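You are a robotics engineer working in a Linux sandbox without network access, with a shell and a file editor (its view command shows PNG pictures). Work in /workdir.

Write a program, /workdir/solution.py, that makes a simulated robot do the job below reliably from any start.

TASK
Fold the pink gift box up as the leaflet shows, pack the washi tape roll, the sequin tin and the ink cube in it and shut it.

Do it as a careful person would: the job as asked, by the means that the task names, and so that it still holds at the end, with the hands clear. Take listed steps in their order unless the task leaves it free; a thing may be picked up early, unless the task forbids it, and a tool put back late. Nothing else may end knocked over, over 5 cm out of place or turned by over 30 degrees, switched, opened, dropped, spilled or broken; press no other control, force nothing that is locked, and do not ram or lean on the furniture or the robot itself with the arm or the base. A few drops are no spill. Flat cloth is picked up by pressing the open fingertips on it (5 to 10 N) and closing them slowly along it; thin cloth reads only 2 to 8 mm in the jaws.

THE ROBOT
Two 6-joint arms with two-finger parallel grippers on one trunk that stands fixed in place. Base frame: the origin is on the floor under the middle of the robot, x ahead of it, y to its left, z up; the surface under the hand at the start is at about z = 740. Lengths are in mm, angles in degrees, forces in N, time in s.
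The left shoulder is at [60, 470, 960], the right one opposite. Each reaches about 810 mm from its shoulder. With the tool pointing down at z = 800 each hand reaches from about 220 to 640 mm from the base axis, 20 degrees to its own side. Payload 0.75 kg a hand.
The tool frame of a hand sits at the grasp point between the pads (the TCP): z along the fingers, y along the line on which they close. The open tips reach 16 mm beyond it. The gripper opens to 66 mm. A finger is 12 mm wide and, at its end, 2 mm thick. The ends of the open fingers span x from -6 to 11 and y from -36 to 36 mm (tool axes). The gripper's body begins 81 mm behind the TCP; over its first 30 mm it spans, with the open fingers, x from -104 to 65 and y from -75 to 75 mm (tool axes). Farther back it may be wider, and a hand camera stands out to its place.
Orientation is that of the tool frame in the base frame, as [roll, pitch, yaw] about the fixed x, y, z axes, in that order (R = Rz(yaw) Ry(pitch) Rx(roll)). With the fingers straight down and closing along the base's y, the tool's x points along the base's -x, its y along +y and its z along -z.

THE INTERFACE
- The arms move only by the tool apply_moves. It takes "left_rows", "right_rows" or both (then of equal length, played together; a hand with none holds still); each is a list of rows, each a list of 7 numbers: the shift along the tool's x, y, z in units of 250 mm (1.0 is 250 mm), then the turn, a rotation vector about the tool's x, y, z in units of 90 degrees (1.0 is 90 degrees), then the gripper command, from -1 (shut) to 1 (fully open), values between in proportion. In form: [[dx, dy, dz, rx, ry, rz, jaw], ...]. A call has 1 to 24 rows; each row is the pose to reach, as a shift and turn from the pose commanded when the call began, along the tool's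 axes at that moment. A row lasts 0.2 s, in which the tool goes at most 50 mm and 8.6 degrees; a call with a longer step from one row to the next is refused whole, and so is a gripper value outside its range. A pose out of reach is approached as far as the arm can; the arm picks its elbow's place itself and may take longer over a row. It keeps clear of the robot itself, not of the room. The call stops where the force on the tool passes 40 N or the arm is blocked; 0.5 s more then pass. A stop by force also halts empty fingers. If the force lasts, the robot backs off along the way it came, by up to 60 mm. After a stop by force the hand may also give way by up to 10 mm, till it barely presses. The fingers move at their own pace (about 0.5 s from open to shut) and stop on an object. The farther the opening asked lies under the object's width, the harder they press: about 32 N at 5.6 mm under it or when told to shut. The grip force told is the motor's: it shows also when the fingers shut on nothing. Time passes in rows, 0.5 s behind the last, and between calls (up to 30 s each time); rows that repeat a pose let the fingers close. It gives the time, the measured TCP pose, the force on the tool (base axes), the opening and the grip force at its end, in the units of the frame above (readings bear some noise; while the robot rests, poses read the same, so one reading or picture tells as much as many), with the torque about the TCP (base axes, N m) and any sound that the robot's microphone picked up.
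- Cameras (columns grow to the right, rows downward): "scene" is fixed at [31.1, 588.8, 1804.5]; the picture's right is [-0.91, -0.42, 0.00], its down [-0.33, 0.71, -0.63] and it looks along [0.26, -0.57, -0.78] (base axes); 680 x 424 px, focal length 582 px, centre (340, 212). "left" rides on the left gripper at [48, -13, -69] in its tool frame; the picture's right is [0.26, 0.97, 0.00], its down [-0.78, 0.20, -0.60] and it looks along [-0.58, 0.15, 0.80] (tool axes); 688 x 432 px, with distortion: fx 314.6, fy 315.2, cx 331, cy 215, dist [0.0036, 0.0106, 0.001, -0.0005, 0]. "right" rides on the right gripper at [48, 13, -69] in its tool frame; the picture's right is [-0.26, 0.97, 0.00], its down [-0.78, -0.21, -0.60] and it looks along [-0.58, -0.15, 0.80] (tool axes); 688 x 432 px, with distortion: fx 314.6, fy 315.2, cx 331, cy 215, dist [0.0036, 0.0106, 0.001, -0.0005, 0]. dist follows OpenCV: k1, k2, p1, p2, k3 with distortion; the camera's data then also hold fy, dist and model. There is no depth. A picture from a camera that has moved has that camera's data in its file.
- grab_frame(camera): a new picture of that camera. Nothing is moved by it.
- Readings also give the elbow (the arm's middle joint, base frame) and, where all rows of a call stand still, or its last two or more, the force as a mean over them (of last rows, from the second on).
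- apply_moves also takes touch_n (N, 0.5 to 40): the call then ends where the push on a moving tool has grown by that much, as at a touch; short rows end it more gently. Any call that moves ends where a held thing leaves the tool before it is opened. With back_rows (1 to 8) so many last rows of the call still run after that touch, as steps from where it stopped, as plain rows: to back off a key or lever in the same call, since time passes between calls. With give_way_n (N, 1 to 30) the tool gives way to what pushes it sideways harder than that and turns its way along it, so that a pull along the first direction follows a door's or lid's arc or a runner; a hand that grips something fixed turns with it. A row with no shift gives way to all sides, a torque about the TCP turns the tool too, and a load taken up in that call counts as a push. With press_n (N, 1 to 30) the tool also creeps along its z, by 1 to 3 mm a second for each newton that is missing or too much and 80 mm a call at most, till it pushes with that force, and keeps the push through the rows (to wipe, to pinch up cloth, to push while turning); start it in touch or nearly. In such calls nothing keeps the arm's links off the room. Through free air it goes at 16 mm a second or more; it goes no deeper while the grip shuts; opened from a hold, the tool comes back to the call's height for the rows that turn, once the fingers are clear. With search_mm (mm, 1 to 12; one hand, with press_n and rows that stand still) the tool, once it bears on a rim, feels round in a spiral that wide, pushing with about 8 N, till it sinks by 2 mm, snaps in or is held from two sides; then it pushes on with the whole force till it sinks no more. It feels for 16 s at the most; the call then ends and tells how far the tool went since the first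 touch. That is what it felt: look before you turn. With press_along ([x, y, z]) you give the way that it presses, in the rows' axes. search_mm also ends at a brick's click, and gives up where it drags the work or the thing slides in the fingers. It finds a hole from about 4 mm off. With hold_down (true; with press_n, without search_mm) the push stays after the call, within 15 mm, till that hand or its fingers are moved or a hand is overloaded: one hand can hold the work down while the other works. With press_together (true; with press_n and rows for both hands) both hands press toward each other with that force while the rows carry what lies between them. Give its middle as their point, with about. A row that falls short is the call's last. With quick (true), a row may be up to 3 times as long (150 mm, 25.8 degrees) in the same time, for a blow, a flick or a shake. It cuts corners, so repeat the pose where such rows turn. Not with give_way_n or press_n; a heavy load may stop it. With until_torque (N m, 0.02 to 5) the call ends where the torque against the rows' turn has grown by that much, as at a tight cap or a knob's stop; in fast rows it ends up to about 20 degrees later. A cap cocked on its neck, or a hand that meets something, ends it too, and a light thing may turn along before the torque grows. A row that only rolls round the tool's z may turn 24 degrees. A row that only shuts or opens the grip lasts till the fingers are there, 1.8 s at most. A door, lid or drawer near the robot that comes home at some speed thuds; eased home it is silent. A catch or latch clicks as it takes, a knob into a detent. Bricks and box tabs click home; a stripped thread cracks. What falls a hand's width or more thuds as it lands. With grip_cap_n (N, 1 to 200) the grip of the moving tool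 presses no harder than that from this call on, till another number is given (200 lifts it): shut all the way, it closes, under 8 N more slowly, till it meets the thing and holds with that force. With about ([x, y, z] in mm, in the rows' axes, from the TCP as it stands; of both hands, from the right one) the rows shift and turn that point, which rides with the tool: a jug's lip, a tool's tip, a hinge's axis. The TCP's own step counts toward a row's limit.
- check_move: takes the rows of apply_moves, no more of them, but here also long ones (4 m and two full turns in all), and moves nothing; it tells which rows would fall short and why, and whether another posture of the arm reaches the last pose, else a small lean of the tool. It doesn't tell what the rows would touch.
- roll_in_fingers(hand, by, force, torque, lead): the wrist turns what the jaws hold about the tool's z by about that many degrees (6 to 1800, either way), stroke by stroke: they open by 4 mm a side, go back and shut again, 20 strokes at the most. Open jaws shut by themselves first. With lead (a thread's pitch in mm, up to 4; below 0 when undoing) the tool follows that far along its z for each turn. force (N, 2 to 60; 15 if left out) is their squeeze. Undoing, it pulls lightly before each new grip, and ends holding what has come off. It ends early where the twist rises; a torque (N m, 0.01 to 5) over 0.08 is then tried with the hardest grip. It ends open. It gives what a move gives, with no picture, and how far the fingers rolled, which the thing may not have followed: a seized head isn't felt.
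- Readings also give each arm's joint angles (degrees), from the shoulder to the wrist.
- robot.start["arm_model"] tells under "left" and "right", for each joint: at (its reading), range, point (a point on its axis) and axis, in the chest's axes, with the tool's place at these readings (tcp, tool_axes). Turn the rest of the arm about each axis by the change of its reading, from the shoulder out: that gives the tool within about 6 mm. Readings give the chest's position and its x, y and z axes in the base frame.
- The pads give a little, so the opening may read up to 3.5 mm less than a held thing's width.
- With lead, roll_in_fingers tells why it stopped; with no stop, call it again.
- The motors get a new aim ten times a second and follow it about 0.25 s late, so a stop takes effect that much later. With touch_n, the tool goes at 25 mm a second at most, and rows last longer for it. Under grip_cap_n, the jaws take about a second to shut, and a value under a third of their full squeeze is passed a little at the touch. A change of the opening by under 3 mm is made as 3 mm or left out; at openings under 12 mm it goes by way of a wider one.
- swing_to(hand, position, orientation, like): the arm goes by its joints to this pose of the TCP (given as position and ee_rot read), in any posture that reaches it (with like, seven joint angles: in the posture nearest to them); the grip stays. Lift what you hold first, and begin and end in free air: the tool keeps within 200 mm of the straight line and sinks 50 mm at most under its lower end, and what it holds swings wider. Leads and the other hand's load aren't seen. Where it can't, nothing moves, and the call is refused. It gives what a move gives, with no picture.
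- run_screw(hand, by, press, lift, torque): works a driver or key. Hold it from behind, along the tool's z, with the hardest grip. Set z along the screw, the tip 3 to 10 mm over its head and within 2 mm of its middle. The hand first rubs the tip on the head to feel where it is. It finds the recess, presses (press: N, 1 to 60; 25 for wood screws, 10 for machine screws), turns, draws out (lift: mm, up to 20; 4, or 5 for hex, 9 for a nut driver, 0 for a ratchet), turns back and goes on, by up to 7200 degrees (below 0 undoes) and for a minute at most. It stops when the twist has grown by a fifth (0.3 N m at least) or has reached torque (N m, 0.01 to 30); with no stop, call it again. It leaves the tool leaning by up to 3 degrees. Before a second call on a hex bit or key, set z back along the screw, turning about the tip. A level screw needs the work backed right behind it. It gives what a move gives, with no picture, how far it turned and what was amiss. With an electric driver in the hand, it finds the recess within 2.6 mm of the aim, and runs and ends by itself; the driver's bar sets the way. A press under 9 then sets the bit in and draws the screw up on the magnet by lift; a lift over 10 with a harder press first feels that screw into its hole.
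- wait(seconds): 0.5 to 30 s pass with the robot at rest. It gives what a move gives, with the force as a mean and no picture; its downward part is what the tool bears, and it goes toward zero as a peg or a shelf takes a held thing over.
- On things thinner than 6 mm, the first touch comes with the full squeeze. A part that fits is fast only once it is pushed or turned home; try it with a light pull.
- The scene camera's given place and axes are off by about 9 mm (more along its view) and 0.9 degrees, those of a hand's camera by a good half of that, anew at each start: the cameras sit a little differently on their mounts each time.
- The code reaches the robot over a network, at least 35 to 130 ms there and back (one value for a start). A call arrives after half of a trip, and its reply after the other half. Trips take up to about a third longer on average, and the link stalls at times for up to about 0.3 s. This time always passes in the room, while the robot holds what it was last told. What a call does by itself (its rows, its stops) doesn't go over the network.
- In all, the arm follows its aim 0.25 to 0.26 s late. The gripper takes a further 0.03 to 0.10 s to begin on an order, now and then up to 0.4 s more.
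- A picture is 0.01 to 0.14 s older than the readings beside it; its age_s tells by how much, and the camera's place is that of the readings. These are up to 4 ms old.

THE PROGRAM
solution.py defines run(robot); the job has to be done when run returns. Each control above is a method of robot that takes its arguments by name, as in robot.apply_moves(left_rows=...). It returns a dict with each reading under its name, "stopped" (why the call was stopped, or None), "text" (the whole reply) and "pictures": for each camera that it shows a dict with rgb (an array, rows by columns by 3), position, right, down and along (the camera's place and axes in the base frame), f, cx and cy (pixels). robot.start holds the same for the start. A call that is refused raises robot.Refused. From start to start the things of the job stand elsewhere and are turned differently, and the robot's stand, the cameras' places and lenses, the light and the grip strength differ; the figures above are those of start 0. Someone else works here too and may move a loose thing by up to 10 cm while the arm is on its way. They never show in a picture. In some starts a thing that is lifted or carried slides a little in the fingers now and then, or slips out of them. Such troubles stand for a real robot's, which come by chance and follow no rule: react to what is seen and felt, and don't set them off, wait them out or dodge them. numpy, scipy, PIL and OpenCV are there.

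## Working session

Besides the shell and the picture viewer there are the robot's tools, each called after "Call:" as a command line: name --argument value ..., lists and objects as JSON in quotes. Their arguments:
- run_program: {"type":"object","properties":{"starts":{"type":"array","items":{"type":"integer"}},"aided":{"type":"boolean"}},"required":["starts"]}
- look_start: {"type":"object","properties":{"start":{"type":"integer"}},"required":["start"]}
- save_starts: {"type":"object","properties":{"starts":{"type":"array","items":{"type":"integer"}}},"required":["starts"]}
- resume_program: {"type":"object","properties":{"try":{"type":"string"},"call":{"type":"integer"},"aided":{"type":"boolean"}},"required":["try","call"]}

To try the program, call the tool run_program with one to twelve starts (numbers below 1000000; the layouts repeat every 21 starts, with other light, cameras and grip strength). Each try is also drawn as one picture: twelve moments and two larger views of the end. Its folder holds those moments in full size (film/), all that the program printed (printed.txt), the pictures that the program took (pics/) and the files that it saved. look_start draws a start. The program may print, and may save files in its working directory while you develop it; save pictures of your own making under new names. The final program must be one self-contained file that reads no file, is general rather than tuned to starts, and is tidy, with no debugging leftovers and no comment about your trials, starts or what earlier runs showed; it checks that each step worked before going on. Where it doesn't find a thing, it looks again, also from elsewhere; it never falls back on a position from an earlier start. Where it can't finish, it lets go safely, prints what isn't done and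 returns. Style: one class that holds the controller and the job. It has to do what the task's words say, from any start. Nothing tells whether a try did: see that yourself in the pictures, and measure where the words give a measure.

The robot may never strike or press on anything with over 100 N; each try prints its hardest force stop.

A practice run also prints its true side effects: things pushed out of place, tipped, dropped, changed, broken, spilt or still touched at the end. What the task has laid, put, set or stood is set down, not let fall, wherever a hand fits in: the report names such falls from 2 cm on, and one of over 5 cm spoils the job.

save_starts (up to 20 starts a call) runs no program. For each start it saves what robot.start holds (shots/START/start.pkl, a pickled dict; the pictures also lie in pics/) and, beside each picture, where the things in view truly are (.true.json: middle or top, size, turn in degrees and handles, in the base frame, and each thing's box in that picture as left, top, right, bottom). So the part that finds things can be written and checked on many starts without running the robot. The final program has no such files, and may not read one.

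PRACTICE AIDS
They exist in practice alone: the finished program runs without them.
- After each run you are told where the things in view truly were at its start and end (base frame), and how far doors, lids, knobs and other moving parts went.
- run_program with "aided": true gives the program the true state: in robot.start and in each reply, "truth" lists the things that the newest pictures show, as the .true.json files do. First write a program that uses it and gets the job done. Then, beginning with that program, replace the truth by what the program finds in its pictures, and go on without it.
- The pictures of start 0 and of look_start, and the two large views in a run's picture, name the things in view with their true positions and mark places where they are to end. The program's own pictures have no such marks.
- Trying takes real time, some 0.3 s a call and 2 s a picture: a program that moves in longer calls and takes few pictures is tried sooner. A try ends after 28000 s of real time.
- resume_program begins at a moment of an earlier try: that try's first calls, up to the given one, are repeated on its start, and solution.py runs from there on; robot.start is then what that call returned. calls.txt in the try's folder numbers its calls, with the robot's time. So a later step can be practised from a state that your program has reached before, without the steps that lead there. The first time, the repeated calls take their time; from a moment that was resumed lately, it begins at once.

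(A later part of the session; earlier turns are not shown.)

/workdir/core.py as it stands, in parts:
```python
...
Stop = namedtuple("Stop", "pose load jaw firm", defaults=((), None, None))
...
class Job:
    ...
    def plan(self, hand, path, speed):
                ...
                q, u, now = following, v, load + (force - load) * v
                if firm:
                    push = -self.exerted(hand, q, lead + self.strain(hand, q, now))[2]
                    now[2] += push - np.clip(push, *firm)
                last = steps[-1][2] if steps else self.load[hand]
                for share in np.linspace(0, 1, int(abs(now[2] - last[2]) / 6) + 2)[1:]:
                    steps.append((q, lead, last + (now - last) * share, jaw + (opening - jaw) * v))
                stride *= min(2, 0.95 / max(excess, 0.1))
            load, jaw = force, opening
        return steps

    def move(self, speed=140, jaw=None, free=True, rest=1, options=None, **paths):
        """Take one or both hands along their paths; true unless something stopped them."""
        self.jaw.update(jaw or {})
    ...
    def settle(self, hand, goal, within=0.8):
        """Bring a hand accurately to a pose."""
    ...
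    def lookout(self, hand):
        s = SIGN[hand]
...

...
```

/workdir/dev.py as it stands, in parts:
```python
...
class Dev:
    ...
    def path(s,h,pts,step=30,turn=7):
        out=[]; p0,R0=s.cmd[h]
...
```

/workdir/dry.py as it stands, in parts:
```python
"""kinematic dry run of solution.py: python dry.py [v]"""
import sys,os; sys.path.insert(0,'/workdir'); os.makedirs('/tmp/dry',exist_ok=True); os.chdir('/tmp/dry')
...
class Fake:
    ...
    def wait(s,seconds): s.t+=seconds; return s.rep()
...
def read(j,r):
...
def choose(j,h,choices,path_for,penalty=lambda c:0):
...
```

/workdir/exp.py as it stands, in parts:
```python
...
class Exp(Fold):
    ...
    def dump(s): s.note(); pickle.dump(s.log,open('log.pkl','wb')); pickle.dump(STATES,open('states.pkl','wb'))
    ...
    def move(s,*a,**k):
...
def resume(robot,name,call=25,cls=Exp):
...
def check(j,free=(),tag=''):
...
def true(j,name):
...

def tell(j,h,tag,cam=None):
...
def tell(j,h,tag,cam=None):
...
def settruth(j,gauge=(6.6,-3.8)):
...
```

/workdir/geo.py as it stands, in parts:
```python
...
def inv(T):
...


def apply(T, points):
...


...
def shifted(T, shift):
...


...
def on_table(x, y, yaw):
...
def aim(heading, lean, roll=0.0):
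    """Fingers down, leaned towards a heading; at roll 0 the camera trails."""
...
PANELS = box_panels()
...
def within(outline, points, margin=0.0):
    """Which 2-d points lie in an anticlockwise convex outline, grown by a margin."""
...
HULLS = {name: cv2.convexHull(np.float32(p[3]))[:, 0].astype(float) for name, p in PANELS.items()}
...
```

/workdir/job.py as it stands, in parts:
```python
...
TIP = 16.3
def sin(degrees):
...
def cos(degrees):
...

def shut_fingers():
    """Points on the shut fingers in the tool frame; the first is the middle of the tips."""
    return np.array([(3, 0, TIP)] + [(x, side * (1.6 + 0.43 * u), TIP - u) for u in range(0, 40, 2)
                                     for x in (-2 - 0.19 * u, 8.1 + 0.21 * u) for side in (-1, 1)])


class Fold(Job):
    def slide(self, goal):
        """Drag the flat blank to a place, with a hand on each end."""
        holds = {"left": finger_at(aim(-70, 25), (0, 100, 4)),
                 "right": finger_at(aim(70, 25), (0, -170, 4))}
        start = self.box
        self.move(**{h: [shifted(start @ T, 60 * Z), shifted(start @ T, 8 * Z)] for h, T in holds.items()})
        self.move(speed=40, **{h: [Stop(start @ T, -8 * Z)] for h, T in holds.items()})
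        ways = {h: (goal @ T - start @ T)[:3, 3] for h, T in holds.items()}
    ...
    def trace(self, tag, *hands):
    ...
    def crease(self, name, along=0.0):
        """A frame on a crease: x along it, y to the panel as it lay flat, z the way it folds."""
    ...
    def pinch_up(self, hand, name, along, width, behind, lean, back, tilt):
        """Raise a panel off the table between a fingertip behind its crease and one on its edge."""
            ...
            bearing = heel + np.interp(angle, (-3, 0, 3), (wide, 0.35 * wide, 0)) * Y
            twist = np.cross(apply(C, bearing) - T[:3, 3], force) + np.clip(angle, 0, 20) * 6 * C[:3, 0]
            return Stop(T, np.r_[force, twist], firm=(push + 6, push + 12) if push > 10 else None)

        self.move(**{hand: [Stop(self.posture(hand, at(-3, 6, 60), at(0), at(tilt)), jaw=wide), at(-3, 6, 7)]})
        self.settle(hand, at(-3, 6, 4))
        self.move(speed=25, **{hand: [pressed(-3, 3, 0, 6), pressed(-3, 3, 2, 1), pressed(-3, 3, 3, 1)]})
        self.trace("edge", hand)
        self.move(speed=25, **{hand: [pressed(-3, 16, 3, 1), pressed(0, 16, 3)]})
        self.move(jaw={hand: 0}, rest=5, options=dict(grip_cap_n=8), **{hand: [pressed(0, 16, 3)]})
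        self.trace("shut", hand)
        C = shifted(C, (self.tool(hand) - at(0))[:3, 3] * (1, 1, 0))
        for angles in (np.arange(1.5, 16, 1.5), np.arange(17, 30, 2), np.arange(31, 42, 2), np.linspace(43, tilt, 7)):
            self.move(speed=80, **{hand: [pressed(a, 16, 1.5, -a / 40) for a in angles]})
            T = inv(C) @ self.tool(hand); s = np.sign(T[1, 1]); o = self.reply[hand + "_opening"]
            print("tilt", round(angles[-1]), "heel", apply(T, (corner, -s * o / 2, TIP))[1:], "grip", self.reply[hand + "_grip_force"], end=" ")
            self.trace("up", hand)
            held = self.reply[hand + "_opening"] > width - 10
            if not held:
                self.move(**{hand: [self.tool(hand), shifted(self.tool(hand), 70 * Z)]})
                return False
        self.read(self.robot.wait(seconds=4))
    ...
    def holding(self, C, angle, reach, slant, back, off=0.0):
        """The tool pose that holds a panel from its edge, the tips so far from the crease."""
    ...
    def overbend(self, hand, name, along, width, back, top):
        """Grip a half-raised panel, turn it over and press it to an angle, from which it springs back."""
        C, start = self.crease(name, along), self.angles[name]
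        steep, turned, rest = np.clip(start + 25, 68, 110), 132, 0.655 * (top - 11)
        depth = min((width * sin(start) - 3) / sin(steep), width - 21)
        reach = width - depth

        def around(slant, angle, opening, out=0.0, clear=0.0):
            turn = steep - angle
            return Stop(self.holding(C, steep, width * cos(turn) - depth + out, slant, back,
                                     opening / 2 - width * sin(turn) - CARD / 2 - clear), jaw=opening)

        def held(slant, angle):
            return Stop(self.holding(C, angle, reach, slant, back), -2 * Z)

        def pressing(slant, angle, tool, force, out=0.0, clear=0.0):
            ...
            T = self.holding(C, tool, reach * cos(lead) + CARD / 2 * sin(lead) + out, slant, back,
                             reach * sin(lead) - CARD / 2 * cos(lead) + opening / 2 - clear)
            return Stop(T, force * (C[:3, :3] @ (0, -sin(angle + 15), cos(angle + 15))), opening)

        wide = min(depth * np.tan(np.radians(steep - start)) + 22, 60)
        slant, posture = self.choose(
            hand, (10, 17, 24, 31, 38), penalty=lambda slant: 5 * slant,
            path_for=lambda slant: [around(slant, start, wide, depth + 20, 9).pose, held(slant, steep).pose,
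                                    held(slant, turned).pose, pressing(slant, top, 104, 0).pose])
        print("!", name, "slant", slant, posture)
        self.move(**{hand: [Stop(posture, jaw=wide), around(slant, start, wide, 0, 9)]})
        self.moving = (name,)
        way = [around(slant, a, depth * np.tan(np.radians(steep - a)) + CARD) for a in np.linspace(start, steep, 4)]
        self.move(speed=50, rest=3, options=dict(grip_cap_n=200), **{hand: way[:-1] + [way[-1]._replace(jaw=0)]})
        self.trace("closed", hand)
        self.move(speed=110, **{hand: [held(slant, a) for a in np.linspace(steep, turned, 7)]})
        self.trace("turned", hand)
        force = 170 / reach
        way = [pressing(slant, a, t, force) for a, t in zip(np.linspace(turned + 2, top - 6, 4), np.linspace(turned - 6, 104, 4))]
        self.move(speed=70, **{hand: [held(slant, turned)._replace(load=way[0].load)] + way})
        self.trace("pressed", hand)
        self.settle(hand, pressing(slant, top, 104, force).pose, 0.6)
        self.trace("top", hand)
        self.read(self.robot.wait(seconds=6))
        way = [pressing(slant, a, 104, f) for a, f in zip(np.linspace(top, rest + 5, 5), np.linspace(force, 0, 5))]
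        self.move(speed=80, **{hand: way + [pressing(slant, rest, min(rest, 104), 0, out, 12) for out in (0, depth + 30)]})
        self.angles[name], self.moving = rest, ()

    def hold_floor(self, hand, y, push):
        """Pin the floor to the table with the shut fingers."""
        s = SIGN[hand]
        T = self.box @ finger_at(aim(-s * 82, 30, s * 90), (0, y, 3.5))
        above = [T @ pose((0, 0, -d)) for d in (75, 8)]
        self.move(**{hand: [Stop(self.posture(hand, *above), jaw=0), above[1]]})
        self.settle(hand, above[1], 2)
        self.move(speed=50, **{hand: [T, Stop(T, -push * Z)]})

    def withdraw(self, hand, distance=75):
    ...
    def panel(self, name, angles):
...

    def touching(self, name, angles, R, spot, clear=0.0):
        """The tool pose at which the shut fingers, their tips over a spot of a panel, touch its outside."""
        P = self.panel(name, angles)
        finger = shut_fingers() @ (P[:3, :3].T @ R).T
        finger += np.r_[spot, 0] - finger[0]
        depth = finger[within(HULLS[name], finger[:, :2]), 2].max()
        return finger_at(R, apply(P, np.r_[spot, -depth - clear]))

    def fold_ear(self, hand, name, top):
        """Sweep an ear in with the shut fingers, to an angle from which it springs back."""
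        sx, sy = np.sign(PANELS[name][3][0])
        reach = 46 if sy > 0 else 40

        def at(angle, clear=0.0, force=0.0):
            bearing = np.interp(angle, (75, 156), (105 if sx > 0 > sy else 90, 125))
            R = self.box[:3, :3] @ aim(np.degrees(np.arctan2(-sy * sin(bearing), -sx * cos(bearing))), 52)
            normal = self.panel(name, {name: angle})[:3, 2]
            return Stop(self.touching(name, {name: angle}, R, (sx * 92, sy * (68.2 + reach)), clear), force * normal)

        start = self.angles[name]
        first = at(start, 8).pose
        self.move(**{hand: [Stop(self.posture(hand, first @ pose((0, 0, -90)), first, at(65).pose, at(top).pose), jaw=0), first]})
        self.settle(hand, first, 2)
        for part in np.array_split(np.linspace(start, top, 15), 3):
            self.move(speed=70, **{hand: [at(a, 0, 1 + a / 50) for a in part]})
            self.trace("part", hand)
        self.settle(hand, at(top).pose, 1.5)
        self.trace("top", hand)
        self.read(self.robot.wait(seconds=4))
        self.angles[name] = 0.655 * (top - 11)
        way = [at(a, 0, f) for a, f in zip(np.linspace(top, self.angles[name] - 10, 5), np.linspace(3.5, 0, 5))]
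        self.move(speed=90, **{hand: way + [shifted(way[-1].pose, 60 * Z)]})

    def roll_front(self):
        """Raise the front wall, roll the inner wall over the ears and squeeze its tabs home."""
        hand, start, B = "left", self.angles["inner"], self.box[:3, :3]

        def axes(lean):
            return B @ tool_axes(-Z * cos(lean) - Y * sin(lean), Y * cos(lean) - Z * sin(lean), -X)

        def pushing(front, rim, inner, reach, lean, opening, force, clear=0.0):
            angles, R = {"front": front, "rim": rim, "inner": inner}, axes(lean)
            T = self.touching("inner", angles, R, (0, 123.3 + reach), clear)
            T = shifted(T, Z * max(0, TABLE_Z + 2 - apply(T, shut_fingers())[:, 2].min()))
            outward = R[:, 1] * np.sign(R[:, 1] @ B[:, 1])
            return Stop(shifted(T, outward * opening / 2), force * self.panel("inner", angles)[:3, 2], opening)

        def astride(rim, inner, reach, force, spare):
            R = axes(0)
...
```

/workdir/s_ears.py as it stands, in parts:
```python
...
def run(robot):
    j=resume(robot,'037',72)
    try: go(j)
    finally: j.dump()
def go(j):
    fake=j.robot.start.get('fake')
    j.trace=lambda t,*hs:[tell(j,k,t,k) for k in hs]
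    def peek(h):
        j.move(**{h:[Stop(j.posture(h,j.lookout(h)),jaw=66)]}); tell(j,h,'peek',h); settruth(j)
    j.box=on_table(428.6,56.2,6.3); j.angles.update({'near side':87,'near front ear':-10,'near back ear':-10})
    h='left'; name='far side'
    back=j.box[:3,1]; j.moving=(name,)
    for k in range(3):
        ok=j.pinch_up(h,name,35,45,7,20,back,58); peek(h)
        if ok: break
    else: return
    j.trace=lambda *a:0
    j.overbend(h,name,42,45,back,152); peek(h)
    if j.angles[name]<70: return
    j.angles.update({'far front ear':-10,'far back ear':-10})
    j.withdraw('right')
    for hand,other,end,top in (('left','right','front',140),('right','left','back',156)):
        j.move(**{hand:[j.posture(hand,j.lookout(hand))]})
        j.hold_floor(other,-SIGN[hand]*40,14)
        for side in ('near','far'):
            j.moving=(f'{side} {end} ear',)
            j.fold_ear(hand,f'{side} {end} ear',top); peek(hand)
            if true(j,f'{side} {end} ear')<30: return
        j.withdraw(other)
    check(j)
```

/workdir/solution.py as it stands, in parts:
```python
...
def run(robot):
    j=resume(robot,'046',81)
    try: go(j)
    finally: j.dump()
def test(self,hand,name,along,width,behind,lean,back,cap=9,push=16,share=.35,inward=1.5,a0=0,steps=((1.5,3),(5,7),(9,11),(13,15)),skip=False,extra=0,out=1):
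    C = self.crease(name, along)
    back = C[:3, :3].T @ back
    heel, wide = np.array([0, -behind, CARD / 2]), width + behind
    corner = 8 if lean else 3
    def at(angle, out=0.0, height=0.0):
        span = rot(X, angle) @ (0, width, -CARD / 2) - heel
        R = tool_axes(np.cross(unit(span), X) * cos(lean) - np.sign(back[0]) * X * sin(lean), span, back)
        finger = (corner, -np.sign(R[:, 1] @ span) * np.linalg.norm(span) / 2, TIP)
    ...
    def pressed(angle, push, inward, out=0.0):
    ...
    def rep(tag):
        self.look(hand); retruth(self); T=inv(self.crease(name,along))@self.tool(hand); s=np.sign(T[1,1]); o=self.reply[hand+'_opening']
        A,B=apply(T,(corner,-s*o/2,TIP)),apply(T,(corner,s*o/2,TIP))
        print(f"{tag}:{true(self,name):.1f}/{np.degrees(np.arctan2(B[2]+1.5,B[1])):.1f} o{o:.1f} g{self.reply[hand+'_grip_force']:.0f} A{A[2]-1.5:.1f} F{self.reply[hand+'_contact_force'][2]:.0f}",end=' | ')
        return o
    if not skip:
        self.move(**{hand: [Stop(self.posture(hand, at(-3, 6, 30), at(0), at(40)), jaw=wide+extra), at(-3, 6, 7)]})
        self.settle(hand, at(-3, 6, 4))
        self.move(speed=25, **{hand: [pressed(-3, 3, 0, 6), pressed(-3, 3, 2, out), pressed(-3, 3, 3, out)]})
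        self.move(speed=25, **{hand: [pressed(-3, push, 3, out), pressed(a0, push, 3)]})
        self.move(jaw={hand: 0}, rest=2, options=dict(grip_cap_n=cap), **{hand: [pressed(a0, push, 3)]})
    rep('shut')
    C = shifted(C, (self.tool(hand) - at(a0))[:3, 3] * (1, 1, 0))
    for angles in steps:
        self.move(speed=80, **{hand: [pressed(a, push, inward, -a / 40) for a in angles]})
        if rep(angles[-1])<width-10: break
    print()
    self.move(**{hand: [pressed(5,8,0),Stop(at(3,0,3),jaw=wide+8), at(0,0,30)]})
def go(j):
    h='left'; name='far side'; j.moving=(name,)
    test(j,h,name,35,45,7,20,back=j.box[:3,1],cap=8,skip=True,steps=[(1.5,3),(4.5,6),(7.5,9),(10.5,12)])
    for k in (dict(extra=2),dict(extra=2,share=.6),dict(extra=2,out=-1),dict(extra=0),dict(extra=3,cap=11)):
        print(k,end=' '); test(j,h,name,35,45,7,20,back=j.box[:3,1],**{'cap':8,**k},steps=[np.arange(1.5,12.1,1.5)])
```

Call:
resume_program --try "046_start3" --call 81 --aided true

```text
start 3: the program ran to its end; ended at 278 s after 70 calls; force stops 1, the hardest at 43 N; side effects: gift box lid is still touched; picture: runs/047_start3/film.png
truly, at the start (base frame, mm): pink gift box middle [416.0, 35.0, 741.0], turned 179.0 degrees; washi tape roll middle [380.0, -333.0, 750.0], turned -89.0 degrees; pink gift box inside top [416.0, 33.0, 743.0], turned 179.0 degrees; sequin tin middle [453.0, -317.0, 750.0], turned -84.0 degrees; ink cube middle [537.0, -336.0, 750.0], turned -82.0 degrees; pink gift box right side middle [312.0, 37.0, 741.0], turned to 0.0 degrees (shut 90.0, open 0.0); price board middle [409.0, -487.0, 777.0], turned -90.0 degrees; ball nut middle [329.0, -455.0, 752.0], turned -90.0 degrees; pink gift box right front ear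 middle [314.0, 134.0, 741.0], turned to -0.0 degrees (shut 90.0, open 0.0); pink gift box lid flap middle [411.0, -233.0, 741.0], turned to 0.0 degrees (shut 90.0, open 0.0); pink gift box front wall middle [418.0, 129.0, 741.0], turned to -0.0 degrees (shut 90.0, open 0.0); pink gift box right back ear middle [310.0, -57.0, 741.0], turned to 0.0 degrees (shut 90.0, open 0.0); header sign middle [489.0, -487.0, 779.0], turned -90.0 degrees; pink gift box wall top middle [419.0, 155.0, 741.0], turned to -0.0 degrees (shut 90.0, open 0.0); pink gift box back wall middle [414.0, -59.0, 741.0], turned to -0.0 degrees (shut 90.0, open 0.0); stand post middle [574.0, -452.0, 835.0], turned -90.0 degrees
truly, at the end (base frame, mm): pink gift box middle [390.0, 57.0, 741.0], turned -163.0 degrees; washi tape roll middle [380.0, -333.0, 750.0], turned -89.0 degrees; pink gift box inside top [391.0, 55.0, 743.0], turned -163.0 degrees; sequin tin middle [453.0, -317.0, 750.0], turned -84.0 degrees; ink cube middle [537.0, -336.0, 750.0], turned -82.0 degrees; pink gift box lid middle [443.0, -119.0, 742.0], turned to -0.1 degrees (shut 90.0, open 0.0); pink gift box left side middle [490.0, 87.0, 742.0], turned to 1.4 degrees (shut 90.0, open 0.0); pink gift box left front ear middle [462.0, 179.0, 742.0], turned to 0.2 degrees (shut 90.0, open 0.0); pink gift box lid flap middle [468.0, -200.0, 742.0], turned to 0.3 degrees (shut 90.0, open 0.0); pink gift box right lid wing middle [354.0, -149.0, 742.0], turned to 0.5 degrees (shut 90.0, open 0.0); pink gift box back wall middle [418.0, -34.0, 742.0], turned to 0.0 degrees (shut 90.0, open 0.0); pink gift box left lid wing middle [534.0, -94.0, 742.0], turned to 0.3 degrees (shut 90.0, open 0.0); pink gift box right back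 ear middle [334.0, -58.0, 764.0], turned to -10.4 degrees (shut 90.0, open 0.0); pink gift box front wall middle [363.0, 147.0, 742.0], turned to 0.1 degrees (shut 90.0, open 0.0); pink gift box left back ear middle [517.0, -3.0, 742.0], turned to 0.1 degrees (shut 90.0, open 0.0); pink gift box wall top middle [355.0, 172.0, 742.0], turned to 0.3 degrees (shut 90.0, open 0.0)
truly, parts that move: pink gift box right side turns from 90 (shut) to 0 (open) degrees: 0 at the start, 0 to 0 on the way, 0 at the end; pink gift box right front ear turns from 90 (shut) to 0 (open) degrees: -0 at the start, -10.3 to -0 on the way, -10.3 at the end; pink gift box lid flap turns from 90 (shut) to 0 (open) degrees: 0 at the start, 0 to 0.3 on the way, 0.3 at the end; pink gift box front wall turns from 90 (shut) to 0 (open) degrees: -0 at the start, -0 to 0.1 on the way, 0.1 at the end; pink gift box right back ear turns from 90 (shut) to 0 (open) degrees: 0 at the start, -10.5 to 0 on the way, -10.4 at the end; pink gift box wall top turns from 90 (shut) to 0 (open) degrees: -0 at the start, -0 to 0.3 on the way, 0.3 at the end; pink gift box back wall turns from 90 (shut) to 0 (open) degrees: -0 at the start, -0.1 to -0 on the way, 0 at the end; pink gift box lid turns from 90 (shut) to 0 (open) degrees: 0.1 at the start, -0.1 to 0.1 on the way, -0.1 at the end
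shut:0.3/0.5 o51.5 g8 A-0.5 F26 | 3:4.0/4.3 o51.5 g7 A-0.2 F21 | 6:6.5/6.5 o51.2 g7 A-0.4 F20 | 9:9.1/9.3 o51.2 g7 A-0.3 F20 | 12:11.6/12.0 o51.0 g6 A-0.1 F21 | 
{'extra': 2} shut:1.4/0.0 o52.9 g8 A-0.6 F26 | 12.0:12.6/11.7 o52.1 g8 A-0.1 F24 | 
{'extra': 2, 'share': 0.6} shut:0.5/0.6 o53.5 g7 A-0.1 F24 | 12.0:10.9/11.9 o52.9 g8 A0.0 F20 | 
{'extra': 2, 'out': -1} shut:1.1/0.1 o53.2 g7 A-0.5 F26 | 12.0:0.4/22.9 o16.2 g4 A-0.7 F36 | 
STOP 127 stopped in row 3 (left hand): the force on the tool passed its limit at 43 N (the readings are from after the stop); the commanded pose is now the measured one []
{'extra': 0} shut:0.1/0.3 o49.0 g7 A-0.3 F24 | 12.0:10.3/10.9 o48.4 g7 A0.1 F21 | 
{'extra': 3, 'cap': 11} shut:0.0/1.0 o52.4 g10 A0.2 F23 | 12.0:9.9/11.1 o51.8 g10 A-0.0 F23 |
```

```bash
cd /workdir && python - <<'E'
s=open('solution.py').read()
s=s.replace("skip=False,extra=0,out=1):","skip=False,extra=0,out=1,drift=-.025,hold=3):")
s=s.replace("pressed(a, push, inward, -a / 40)","pressed(a, push, inward, a*drift)")
s=s.replace("[pressed(-3, push, 3, out), pressed(a0, push, 3)]","[pressed(-3, push, hold, out), pressed(a0, push, hold,out)]")
s=s.replace("**{hand: [pressed(a0, push, 3)]})","**{hand: [pressed(a0, push, hold,out)]})")
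s=s.replace("""F{self.reply[hand+'_contact_force'][2]:.0f}",""","""F{self.reply[hand+'_contact_force'][2]:.0f} x{self.box[0,3]:.0f}",""")
s=s.replace("j=resume(robot,'046',81)","j=resume(robot,'037',72)")
i=s.index("    test(j,h,name,35,45,7,20,back=j.box[:3,1],cap=8,skip")
s=s[:i]+"""    j.box=on_table(428.6,56.2,6.3); j.angles.update({'near side':87,'near front ear':-10,'near back ear':-10})
    for k in (dict(out=-2),dict(out=3),dict(out=5),dict(out=-2,cap=8),dict(out=3,cap=8),dict(out=1,drift=.3),dict(out=1,drift=.3,inward=-2),dict(out=1,push=12,cap=4)):
        print(k,end=' '); test(j,h,name,35,45,7,20,back=j.box[:3,1],**{'cap':5,'inward':0,'hold':0,'drift':.1,'extra':1,**k},steps=[np.arange(1.5,12.1,1.5)])
"""
open('solution.py','w').write(s)
E
python dry.py
```

```text
dry ok 110
```

Call:
resume_program --try "037_start3" --call 72 --aided true

```text
start 3: the program ran to its end; ended at 317 s after 94 calls; force stops 0; side effects: gift box lid is still touched; picture: runs/048_start3/film.png
truly, at the start (base frame, mm): pink gift box middle [416.0, 35.0, 741.0], turned 179.0 degrees; washi tape roll middle [380.0, -333.0, 750.0], turned -89.0 degrees; pink gift box inside top [416.0, 33.0, 743.0], turned 179.0 degrees; sequin tin middle [453.0, -317.0, 750.0], turned -84.0 degrees; ink cube middle [537.0, -336.0, 750.0], turned -82.0 degrees; pink gift box right side middle [312.0, 37.0, 741.0], turned to 0.0 degrees (shut 90.0, open 0.0); price board middle [409.0, -487.0, 777.0], turned -90.0 degrees; ball nut middle [329.0, -455.0, 752.0], turned -90.0 degrees; pink gift box right front ear middle [314.0, 134.0, 741.0], turned to -0.0 degrees (shut 90.0, open 0.0); pink gift box lid flap middle [411.0, -233.0, 741.0], turned to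 0.0 degrees (shut 90.0, open 0.0); pink gift box front wall middle [418.0, 129.0, 741.0], turned to -0.0 degrees (shut 90.0, open 0.0); pink gift box right back ear middle [310.0, -57.0, 741.0], turned to 0.0 degrees (shut 90.0, open 0.0); header sign middle [489.0, -487.0, 779.0], turned -90.0 degrees; pink gift box wall top middle [419.0, 155.0, 741.0], turned to -0.0 degrees (shut 90.0, open 0.0); pink gift box back wall middle [414.0, -59.0, 741.0], turned to -0.0 degrees (shut 90.0, open 0.0); stand post middle [574.0, -452.0, 835.0], turned -90.0 degrees
truly, at the end (base frame, mm): pink gift box middle [409.0, 61.0, 741.0], turned -170.0 degrees; washi tape roll middle [380.0, -333.0, 750.0], turned -89.0 degrees; pink gift box inside top [409.0, 59.0, 743.0], turned -170.0 degrees; sequin tin middle [453.0, -317.0, 750.0], turned -84.0 degrees; ink cube middle [537.0, -336.0, 750.0], turned -82.0 degrees; pink gift box lid middle [441.0, -119.0, 741.0], turned to 0.1 degrees (shut 90.0, open 0.0); pink gift box left side middle [511.0, 79.0, 742.0], turned to 0.8 degrees (shut 90.0, open 0.0); pink gift box left front ear middle [494.0, 175.0, 742.0], turned to 0.1 degrees (shut 90.0, open 0.0); pink gift box lid flap middle [456.0, -203.0, 742.0], turned to 0.3 degrees (shut 90.0, open 0.0); pink gift box back wall middle [425.0, -32.0, 741.0], turned to -0.1 degrees (shut 90.0, open 0.0); pink gift box right lid wing middle [349.0, -139.0, 742.0], turned to 0.5 degrees (shut 90.0, open 0.0); pink gift box left lid wing middle [534.0, -106.0, 742.0], turned to 0.3 degrees (shut 90.0, open 0.0); pink gift box right back ear middle [339.0, -46.0, 764.0], turned to -10.3 degrees (shut 90.0, open 0.0); pink gift box front wall middle [392.0, 154.0, 742.0], turned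 to 0.1 degrees (shut 90.0, open 0.0); pink gift box left back ear middle [528.0, -13.0, 742.0], turned to 0.1 degrees (shut 90.0, open 0.0); pink gift box wall top middle [388.0, 179.0, 742.0], turned to 0.2 degrees (shut 90.0, open 0.0)
truly, parts that move: pink gift box right side turns from 90 (shut) to 0 (open) degrees: 0 at the start, 0 to 0 on the way, 0 at the end; pink gift box right front ear turns from 90 (shut) to 0 (open) degrees: -0 at the start, -10.3 to -0 on the way, -10.3 at the end; pink gift box lid flap turns from 90 (shut) to 0 (open) degrees: 0 at the start, 0 to 0.3 on the way, 0.3 at the end; pink gift box front wall turns from 90 (shut) to 0 (open) degrees: -0 at the start, -0 to 0.1 on the way, 0.1 at the end; pink gift box right back ear turns from 90 (shut) to 0 (open) degrees: 0 at the start, -10.5 to 0 on the way, -10.3 at the end; pink gift box wall top turns from 90 (shut) to 0 (open) degrees: -0 at the start, -0 to 0.3 on the way, 0.2 at the end; pink gift box back wall turns from 90 (shut) to 0 (open) degrees: -0 at the start, -0.1 to -0 on the way, -0.1 at the end; pink gift box lid turns from 90 (shut) to 0 (open) degrees: 0.1 at the start, 0 to 0.1 on the way, 0.1 at the end
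{'out': -2} shut:0.2/0.3 o50.7 g4 A-0.6 F28 x427 | 12.0:11.4/11.9 o50.1 g5 A-0.2 F21 x427 | 
{'out': 3} shut:0.1/0.3 o50.7 g6 A-0.6 F26 x426 | 12.0:11.5/11.6 o50.1 g4 A-0.5 F18 x425 | 
{'out': 5} shut:0.4/0.1 o51.2 g4 A-0.7 F27 x425 | 12.0:12.0/12.2 o50.4 g6 A-0.1 F20 x425 | 
{'out': -2, 'cap': 8} shut:0.6/0.1 o50.7 g7 A-0.7 F27 x421 | 12.0:12.0/12.0 o50.1 g7 A-0.0 F20 x421 | 
{'out': 3, 'cap': 8} shut:0.4/0.6 o51.8 g7 A-0.3 F26 x420 | 12.0:11.7/12.1 o51.2 g7 A0.0 F19 x419 | 
{'out': 1, 'drift': 0.3} shut:0.6/0.2 o51.5 g3 A-0.6 F27 x418 | 12.0:11.8/11.7 o50.7 g5 A-0.2 F20 x418 | 
{'out': 1, 'drift': 0.3, 'inward': -2} shut:0.7/0.3 o50.7 g4 A-0.5 F24 x417 | 12.0:12.0/12.2 o50.4 g3 A-0.0 F20 x417 | 
{'out': 1, 'push': 12, 'cap': 4} shut:0.9/0.3 o50.4 g3 A-0.5 F21 x416 | 12.0:11.8/11.4 o50.1 g2 A-0.3 F17 x416 |
```

```bash
cd /workdir
python - <<'E'
s=open('job.py').read()
s=s.replace("""[pressed(-3, 16, 3, 1), pressed(0, 16, 3)]""","""[pressed(-3, 15, 0, 1), pressed(0, 15, 0, 1)]""")
s=s.replace("""rest=5, options=dict(grip_cap_n=8), **{hand: [pressed(0, 16, 3)]})""","""rest=2, options=dict(grip_cap_n=6), **{hand: [pressed(0, 15, 0, 1)]})""")
s=s.replace("""[pressed(a, 16, 1.5, -a / 40) for a in angles]""","""[pressed(a, 15, 0, np.interp(a, (0, 30, 55), (0, 3, -1))) for a in angles]""")
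s=s.replace("""    def hold_floor(""","""    def set_upright(self, hand, name, along, width, back):
        \"\"\"Grip a wall that leans outward and stand it up again.\"\"\"
        C, start = self.crease(name, along), self.angles[name]
        steep = min(start + 25, 90)
        depth = min((width * sin(start) - 3) / sin(steep), width - 21)

        def around(slant, angle, opening, out=0.0, clear=0.0):
            turn = steep - angle
            return Stop(self.holding(C, steep, width * cos(turn) - depth + out, slant, back,
                                     opening / 2 - width * sin(turn) - CARD / 2 - clear), jaw=opening)

        def held(slant, angle):
            return Stop(self.holding(C, angle, width - depth, slant, back), -3 * Z)

        wide = min(depth * np.tan(np.radians(steep - start)) + 30, 60)
        slant, posture = self.choose(
            hand, (10, 17, 24, 31, 38), penalty=lambda slant: 5 * slant,
            path_for=lambda slant: [around(slant, start, wide, depth + 20, 12).pose, held(slant, steep).pose, held(slant, 97).pose])
        self.move(**{hand: [Stop(posture, jaw=wide), around(slant, start, wide, 0, 12)]})
        self.moving = (name,)
        way = [around(slant, a, depth * np.tan(np.radians(steep - a)) + CARD) for a in np.linspace(start, steep, 4)]
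        self.move(speed=50, rest=3, options=dict(grip_cap_n=200), **{hand: way[:-1] + [way[-1]._replace(jaw=0)]})
        self.trace("closed", hand)
        self.move(speed=80, **{hand: [held(slant, a) for a in np.linspace(steep, 97, 4)]})
        self.trace("turned", hand)
        self.read(self.robot.wait(seconds=3))
        T = self.holding(C, 90, width - depth, slant, back)
        self.move(speed=80, **{hand: [T, Stop(T, jaw=26), self.holding(C, 90, width + 40, slant, back)]})
        self.angles[name], self.moving = 86, ()

    def hold_floor(""")
open('job.py','w').write(s)
E
grep -n "pinch_up" runs/036*/*.py 2>/dev/null | head; ls runs/036*; cat > solution.py <<'E'
import sys; sys.path.insert(0,'/workdir')
from exp import *
def run(robot):
    j=resume(robot,'046',211)
    try: go(j)
    finally: j.dump()
def go(j):
    fake=j.robot.start.get('fake')
    j.trace=lambda t,*hs:[tell(j,k,t,k) for k in hs]
    def peek(h):
        j.move(**{h:[Stop(j.posture(h,j.lookout(h)),jaw=66)]}); tell(j,h,'peek',h); settruth(j)
    j.angles.update({'near side':79,'far side':44,'near front ear':80,'far front ear':80,'near back ear':89,'far back ear':82})
    h='left'
    for name in ('far side','near side'):
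        j.set_upright(h,name,10,45,j.box[:3,1]); peek(h)
    j.hold_floor('right',-30,14); j.moving=('inner','rim')
    j.trace=lambda *a:0
    for k in range(3):
        ok=j.pinch_up(h,'inner',0,43,4,0,j.box[:3,0],50); peek(h)
        if ok: break
    else: return
    j.trace=lambda t,*hs:[tell(j,k,t,'scene') for k in hs]
    j.roll_front(); peek(h)
E
python dry.py
```

```text
12:    j.pinch_up('left','inner',0,43,0,j.box[:3,0],50,12); tell(j,'left','off','left')
calls.txt
film
film.png
log.pkl
pics
printed.txt
solution.py
states.pkl
! peek:11 l [('hand/hand', 24)]
dry ok 92
```

```bash
cd /workdir && sed -i "s/j.hold_floor('right',-30,14)/j.hold_floor('right',-40,14)/" solution.py && python dry.py
```

```text
! peek:11 l [('hand/hand', 24)]
dry ok 92
```

Call:
resume_program --try "046_start3" --call 211 --aided true

```text
start 3: the program ran to its end; ended at 555 s after 72 calls; force stops 2, the hardest at 42 N; side effects: none; picture: runs/049_start3/film.png
truly, at the start (base frame, mm): pink gift box middle [416.0, 35.0, 741.0], turned 179.0 degrees; washi tape roll middle [380.0, -333.0, 750.0], turned -89.0 degrees; pink gift box inside top [416.0, 33.0, 743.0], turned 179.0 degrees; sequin tin middle [453.0, -317.0, 750.0], turned -84.0 degrees; ink cube middle [537.0, -336.0, 750.0], turned -82.0 degrees; pink gift box right side middle [312.0, 37.0, 741.0], turned to 0.0 degrees (shut 90.0, open 0.0); price board middle [409.0, -487.0, 777.0], turned -90.0 degrees; ball nut middle [329.0, -455.0, 752.0], turned -90.0 degrees; pink gift box right front ear middle [314.0, 134.0, 741.0], turned to -0.0 degrees (shut 90.0, open 0.0); pink gift box lid flap middle [411.0, -233.0, 741.0], turned to 0.0 degrees (shut 90.0, open 0.0);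 pink gift box front wall middle [418.0, 129.0, 741.0], turned to -0.0 degrees (shut 90.0, open 0.0); pink gift box right back ear middle [310.0, -57.0, 741.0], turned to 0.0 degrees (shut 90.0, open 0.0); header sign middle [489.0, -487.0, 779.0], turned -90.0 degrees; pink gift box wall top middle [419.0, 155.0, 741.0], turned to -0.0 degrees (shut 90.0, open 0.0); pink gift box back wall middle [414.0, -59.0, 741.0], turned to -0.0 degrees (shut 90.0, open 0.0); stand post middle [574.0, -452.0, 835.0], turned -90.0 degrees
truly, at the end (base frame, mm): pink gift box middle [388.0, 43.0, 742.0], turned -164.0 degrees; washi tape roll middle [380.0, -333.0, 750.0], turned -89.0 degrees; pink gift box inside top [389.0, 41.0, 743.0], turned -164.0 degrees; sequin tin middle [453.0, -317.0, 750.0], turned -84.0 degrees; ink cube middle [537.0, -336.0, 750.0], turned -82.0 degrees; pink gift box back wall middle [414.0, -48.0, 742.0], turned to -0.0 degrees (shut 90.0, open 0.0); pink gift box left back ear middle [476.0, -7.0, 773.0], turned to 81.9 degrees (shut 90.0, open 0.0); pink gift box right back ear middle [347.0, -41.0, 770.0], turned to 88.8 degrees (shut 90.0, open 0.0); pink gift box left side middle [477.0, 68.0, 761.0], turned to 60.4 degrees (shut 90.0, open 0.0); pink gift box right side middle [304.0, 19.0, 763.0], turned to 75.7 degrees (shut 90.0, open 0.0); pink gift box front wall middle [365.0, 124.0, 760.0], turned to 54.9 degrees (shut 90.0, open 0.0); pink gift box left front ear middle [434.0, 131.0, 775.0], turned to 79.9 degrees (shut 90.0, open 0.0); pink gift box right front ear middle [311.0, 96.0, 770.0], turned to 81.2 degrees (shut 90.0, open 0.0); pink gift box inner wall middle [362.0, 136.0, 806.0], turned to 37.8 degrees (shut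 90.0, open 0.0); pink gift box wall top middle [361.0, 138.0, 781.0], turned to 7.3 degrees (shut 90.0, open 0.0); pink gift box lid middle [438.0, -134.0, 741.0], turned to 0.0 degrees (shut 90.0, open 0.0)
truly, parts that move: pink gift box right side turns from 90 (shut) to 0 (open) degrees: 0 at the start, 0 to 92.2 on the way, 75.7 at the end; pink gift box right front ear turns from 90 (shut) to 0 (open) degrees: -0 at the start, -10.2 to 154.6 on the way, 81.2 at the end; pink gift box lid flap turns from 90 (shut) to 0 (open) degrees: 0 at the start, 0 to 0.3 on the way, 0.3 at the end; pink gift box front wall turns from 90 (shut) to 0 (open) degrees: -0 at the start, -0.4 to 99.7 on the way, 54.9 at the end; pink gift box right back ear turns from 90 (shut) to 0 (open) degrees: 0 at the start, -10.5 to 172 on the way, 88.8 at the end; pink gift box wall top turns from 90 (shut) to 0 (open) degrees: -0 at the start, -0.5 to 18.2 on the way, 7.3 at the end; pink gift box back wall turns from 90 (shut) to 0 (open) degrees: -0 at the start, -1 to 0.9 on the way, -0 at the end; pink gift box lid turns from 90 (shut) to 0 (open) degrees: 0 at the start, -0.3 to 0.2 on the way, 0 at the end
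#214 closed l tip [88, 11, 18] F [10, -7, -4] op 2.0 | fS=68 fFE=80 fBE=82 nBE=89 nFE=80 nS=79 box(404, 61, 9, 1)
#216 turned l tip [78, 14, 23] F [6, -6, -3] op 2.2 | fS=92 box(400, 64, 9, 2)
#220 peek l tip [-73, 127, 160] F [3, -5, -1] op 66.1 |  box(395, 60, 10, 0)
#223 closed l tip [-81, 9, 23] F [-3, 6, 1] op 2.0 | nS=89 fS=60 box(396, 57, 11, 2)
#225 turned l tip [-80, 11, 21] F [-4, 6, 2] op 2.5 | nS=92 box(396, 59, 10, 1)
#229 peek l tip [-73, 126, 160] F [4, -6, 0] op 63.8 | nS=88 box(396, 58, 11, 0)
tilt 15 heel [-0.1  1.2] grip 3.6 #244 peek l tip [-72, 127, 160] F [3, -5, -1] op 63.6 |  box(395, 59, 11, 0)
tilt 15 heel [-2.9  1.4] grip 5.1 tilt 29 heel [-2.9  1.7] grip 4.0 tilt 41 heel [-3.3  2.2] grip 4.4 tilt 50 heel [-3.4  2. ] grip 5.0 #259 peek l tip [-72, 128, 159] F [2, -5, -1] op 65.5 |  box(396, 59, 11, 0)
#263 push l tip [0, 128, 51] F [0, 3, -7] op 0.0 | IN=34 RIM=8 FW=29
#265 push l tip [0, 98, 62] F [-1, 3, -1] op 35.6 | IN=41 RIM=10 FW=63 nFE=84 nS=83
#267 push l tip [1, 67, 52] F [-3, 3, 11] op 55.7 | RIM=14 IN=60 FW=94 fFE=118 nFE=124 fS=67
#269 push l tip [0, 60, 51] F [-4, 1, 16] op 52.9 | IN=62 FW=100 fFE=131 nFE=145 nS=76 fS=72
#271 push l tip [0, 54, 53] F [-5, 3, 22] op 37.0 | IN=68 FW=98 nFE=128 fS=74
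#273 push l tip [1, 51, 51] F [-1, -1, 32] op 29.1 | IN=70 RIM=16 fFE=134 nS=78 fS=77
STOP 274 stopped in row 2 (left hand): the force on the tool passed its limit at 42 N (the readings are from after the stop); the commanded pose is now the measured one []
#275 push l tip [2, 52, 52] F [0, -1, 5] op 33.3 | FW=95 fFE=131 nFE=120 box(397, 58, 11, 0)
STOP 276 stopped in row 5 (left hand): the force on the tool passed its limit at 42 N (the readings are from after the stop); the commanded pose is now the measured one []
#277 shut l tip [3, 46, 55] F [-1, 1, 3] op 1.1 | IN=62 RIM=18 fFE=125 nFE=123 fS=73 box(398, 56, 11, 0)
#280 open l tip [4, 46, 53] F [-2, -2, 32] op 24.9 | FW=98 fFE=127 nFE=136 nS=76 fS=74 box(400, 48, 11, 0)
#283 peek l tip [-77, 130, 156] F [3, -6, -1] op 65.8 | fS=60 FW=55 fFE=80 nFE=81 IN=38 RIM=7 box(388, 43, 16, 0)
```

```bash
cd /workdir && ls runs/049_start3/pics/*.png | tail -14; python - <<'E'
from sheet import *
import glob
fs=sorted(glob.glob('runs/049_start3/pics/*_scene.png'))
print(fs)
E
```

```text
runs/049_start3/pics/272_left.png
runs/049_start3/pics/276_left.png
runs/049_start3/pics/293_left.png
runs/049_start3/pics/309_left.png
runs/049_start3/pics/314_scene.png
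runs/049_start3/pics/316_scene.png
runs/049_start3/pics/318_scene.png
runs/049_start3/pics/320_scene.png
runs/049_start3/pics/322_scene.png
runs/049_start3/pics/324_scene.png
runs/049_start3/pics/326_scene.png
runs/049_start3/pics/328_scene.png
runs/049_start3/pics/331_scene.png
runs/049_start3/pics/334_left.png
['runs/049_start3/pics/314_scene.png', 'runs/049_start3/pics/316_scene.png', 'runs/049_start3/pics/318_scene.png', 'runs/049_start3/pics/320_scene.png', 'runs/049_start3/pics/322_scene.png', 'runs/049_start3/pics/324_scene.png', 'runs/049_start3/pics/326_scene.png', 'runs/049_start3/pics/328_scene.png', 'runs/049_start3/pics/331_scene.png']
```

View /workdir/runs/049_start3/film.png

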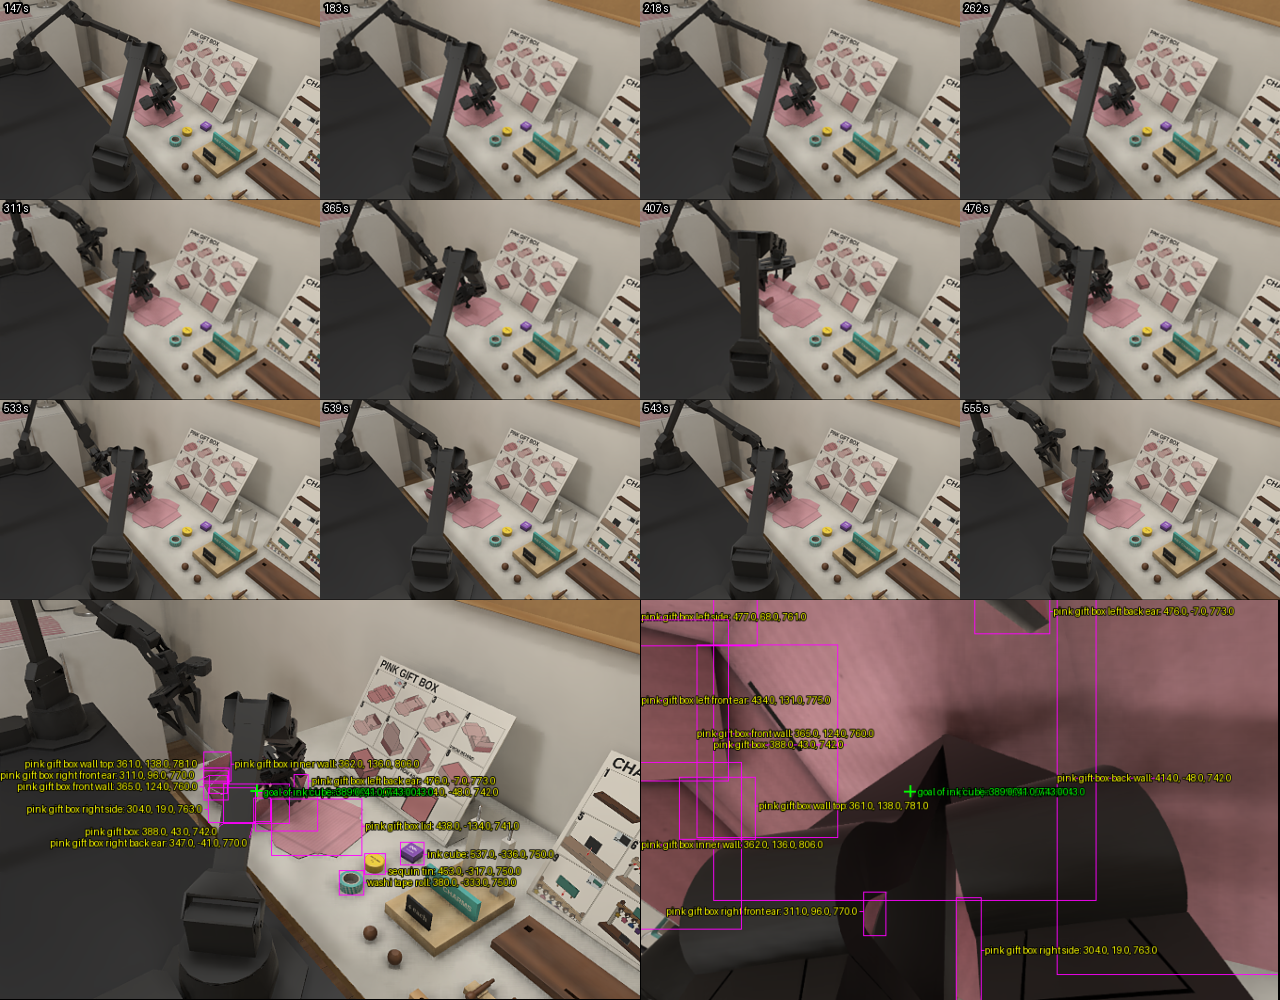

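```bash
cd /workdir
python - <<'E'
s=open('job.py').read()
a=s.index('def shut_fingers'); b=s.index('class Fold')
s=s[:a]+'''def finger_points(sides=(-1, 1)):
    """Points on the shut fingers, or on one, in the tool frame; the first is the middle of the tips."""
    return np.array([(3, 0, TIP)] + [(x, side * y, TIP - u) for u in range(0, 40, 2) for side in sides
                                     for x in (-2 - 0.19 * u, 8.1 + 0.21 * u) for y in (0.3, 1.6 + 0.43 * u)])


'''+s[b:]
s=s.replace("shut_fingers()","finger_points()")
s=s.replace("def touching(self, name, angles, R, spot, clear=0.0):","def touching(self, name, angles, R, spot, clear=0.0, sides=(-1, 1)):")
s=s.replace("finger = finger_points() @ (P[:3, :3].T @ R).T","finger = finger_points(sides) @ (P[:3, :3].T @ R).T")
a=s.index('    def fold_ear'); b=s.index('    def roll_front')
s=s[:a]+'''    def fold_ear(self, hand, name, top):
        """Sweep an ear in with one finger and squeeze it towards its wall with the other."""
        sx, sy = np.sign(PANELS[name][3][0])
        spot, start, wall = (sx * 92, sy * 107), self.angles[name], PANELS[name][0]

        def at(bearing, angle, force=0.0, clear=0.0):
            R = self.box[:3, :3] @ aim(np.degrees(np.arctan2(-sy * sin(bearing), -sx * cos(bearing))), 52)
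            side = np.sign(R[:, 1] @ self.box[:3, 0]) * sx
            outward = side * R[:, 1]
            finger = apply(self.touching(name, {name: max(angle, 90)}, R, spot, 0, [-side]), finger_points([0]))
            for opening in np.arange(12, 60, 0.25):
                other = apply(inv(self.panel(wall, {})), finger + opening * outward)
                if not (within(HULLS[wall], other[:, :2], 1.5) & (other[:, 2] > 0)).any():
                    break
            opening += np.interp(angle, (90, 115, 157), (5, 1, -1.5)) if angle > 100 else 0
            opening = opening if angle > 100 else 48
            push = force * self.panel(name, {name: angle})[:3, 2]
            push -= np.interp(angle, (105, 125), (0, 1)) * (push @ outward) * outward
            T = self.touching(name, {name: angle}, R, spot, clear, [-side])
            return Stop(shifted(T, outward * opening / 2), push, opening)

        def approach(bearing):
            return shifted(at(bearing, start, 0, 8).pose, 65 * Z)

        bearing, posture = self.choose(
            hand, (90, 80, 100, 110), penalty=lambda bearing: 4 * abs(bearing - 90),
            path_for=lambda b: [approach(b)] + [at(b, a).pose for a in (start, 65, top)])
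        print("!", name, bearing, posture, [round(at(bearing, a).jaw) for a in (90, 101, 115, 130, 145, top)])
        first = at(bearing, start, 0, 8)
        self.move(**{hand: [Stop(posture, jaw=first.jaw), first]})
        self.settle(hand, first.pose, 2)
        for part in (np.linspace(start, 50, 6), np.linspace(60, 110, 6), np.linspace(118, top, 5)):
            self.move(speed=60, options=dict(grip_cap_n=200), **{hand: [at(bearing, a, 1 + a / 50) for a in part]})
            self.trace("part", hand)
        self.settle(hand, at(bearing, top).pose, 1.5)
        self.trace("top", hand)
        self.read(self.robot.wait(seconds=5))
        self.angles[name] = 0.655 * (top - 11)
        way = [at(bearing, a, f) for a, f in zip(np.linspace(top, 75, 6), np.linspace(3.5, 0, 6))]
        self.move(speed=80, **{hand: way + [shifted(way[-1].pose, 60 * Z)]})

'''+s[b:]
s=s.replace("""held(slant, turned).pose, pressing(slant, top, 104, 0).pose])""","""held(slant, turned).pose, pressing(slant, top, last, 0).pose])""")
s=s.replace("        reach = width - depth\n","        reach, last = width - depth, np.interp(top, (150, 165), (104, 95))\n")
s=s.replace("np.linspace(turned - 6, 104, 4)","np.linspace(turned - 6, last, 4)").replace("pressing(slant, top, 104, force)","pressing(slant, top, last, force)").replace("pressing(slant, a, 104, f)","pressing(slant, a, last, f)").replace("min(rest, 104)","min(rest, last)")
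open('job.py','w').write(s)
s=open('core.py').read()
s=s.replace("""            load, jaw = force, opening
        return steps""","""            load, jaw = force, opening
        for i in range(len(steps) - 2, -1, -1):
            if abs(steps[i][3] - steps[i + 1][3]) < 3.2:
                steps[i] = (*steps[i][:3], steps[i + 1][3])
        return steps""")
open('core.py','w').write(s)
E
cat > solution.py <<'E'
import sys; sys.path.insert(0,'/workdir')
from exp import *
def run(robot):
    j=resume(robot,'026',35)
    try: go(j)
    finally: j.dump()
def go(j):
    fake=j.robot.start.get('fake')
    quiet=lambda *a:0
    loud=lambda t,*hs:[tell(j,k,t,k) for k in hs]
    j.trace=quiet
    def peek(h):
        j.move(**{h:[Stop(j.posture(h,j.lookout(h)),jaw=66)]}); tell(j,h,'peek',h); settruth(j)
    j.slide(on_table(420,48,0)); check(j); settruth(j)
    h='left'
    j.hold_floor('right',-50,14)
    for name in ('near side','far side'):
        back=j.box[:3,1]; j.moving=(name,)
        for k in range(3):
            ok=j.pinch_up(h,name,35,45,7,20,back,56); peek(h)
            if ok: break
        else: return
        j.trace=lambda t,*hs: t=='top' and loud(t,*hs)
        j.overbend(h,name,42,45,back,163); peek(h)
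        j.trace=quiet
        if j.angles[name]<70: return
    j.trace=loud
    for hand,other,end in (('left','right','front'),('right','left','back')):
        if end=='back':
            j.withdraw('right'); j.move(right=[j.posture(hand,j.lookout(hand))])
            j.hold_floor(other,40,14)
        for side in ('near','far'):
            j.moving=(f'{side} {end} ear',)
            j.fold_ear(hand,f'{side} {end} ear',157); peek(hand)
            if true(j,f'{side} {end} ear')<30: return
    j.withdraw('left')
    check(j)
E
python dry.py
```

```text
FAILED the left hand cannot reach [547.  90. 801.] 
! pinch_up:96 l [('hand/hand', 12)]
! near side slant 10 [ 65.   24.7 113.6 -35.2  29.4   2. ]
! overbend:140 l [('hand/hand', 7)]
! overbend:144 l [('hand/hand', 6)]
! overbend:146 l [('hand/hand', 6)]
! overbend:150 l [('hand/hand', 6)]
! pinch_up:96 l [('hand/hand', 19)]
! pose [547.2  89.9 800.5] z [-0.37, -0.17, -0.91] wrist d 659 None
! pose [517.6  89.9 781.3] z [-0.37, -0.17, -0.91] wrist d 634 None
! pose [472.7  89.9 773.4] z [0.66, -0.17, -0.73] wrist d 447 [ 50.6  41.8  96.4 -79.   26.3  26.1]
! pose [462.3  89.9 766.3] z [0.11, -0.17, -0.98] wrist d 514 [ 41.9  46.8  75.4   4.2  48.9 -51.7]
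! limits [[-172.0, -101.0, 19.0, -172.0, -102.0, -172.0], [172.0, 67.0, 175.0, 172.0, 123.0, 172.0]]
```

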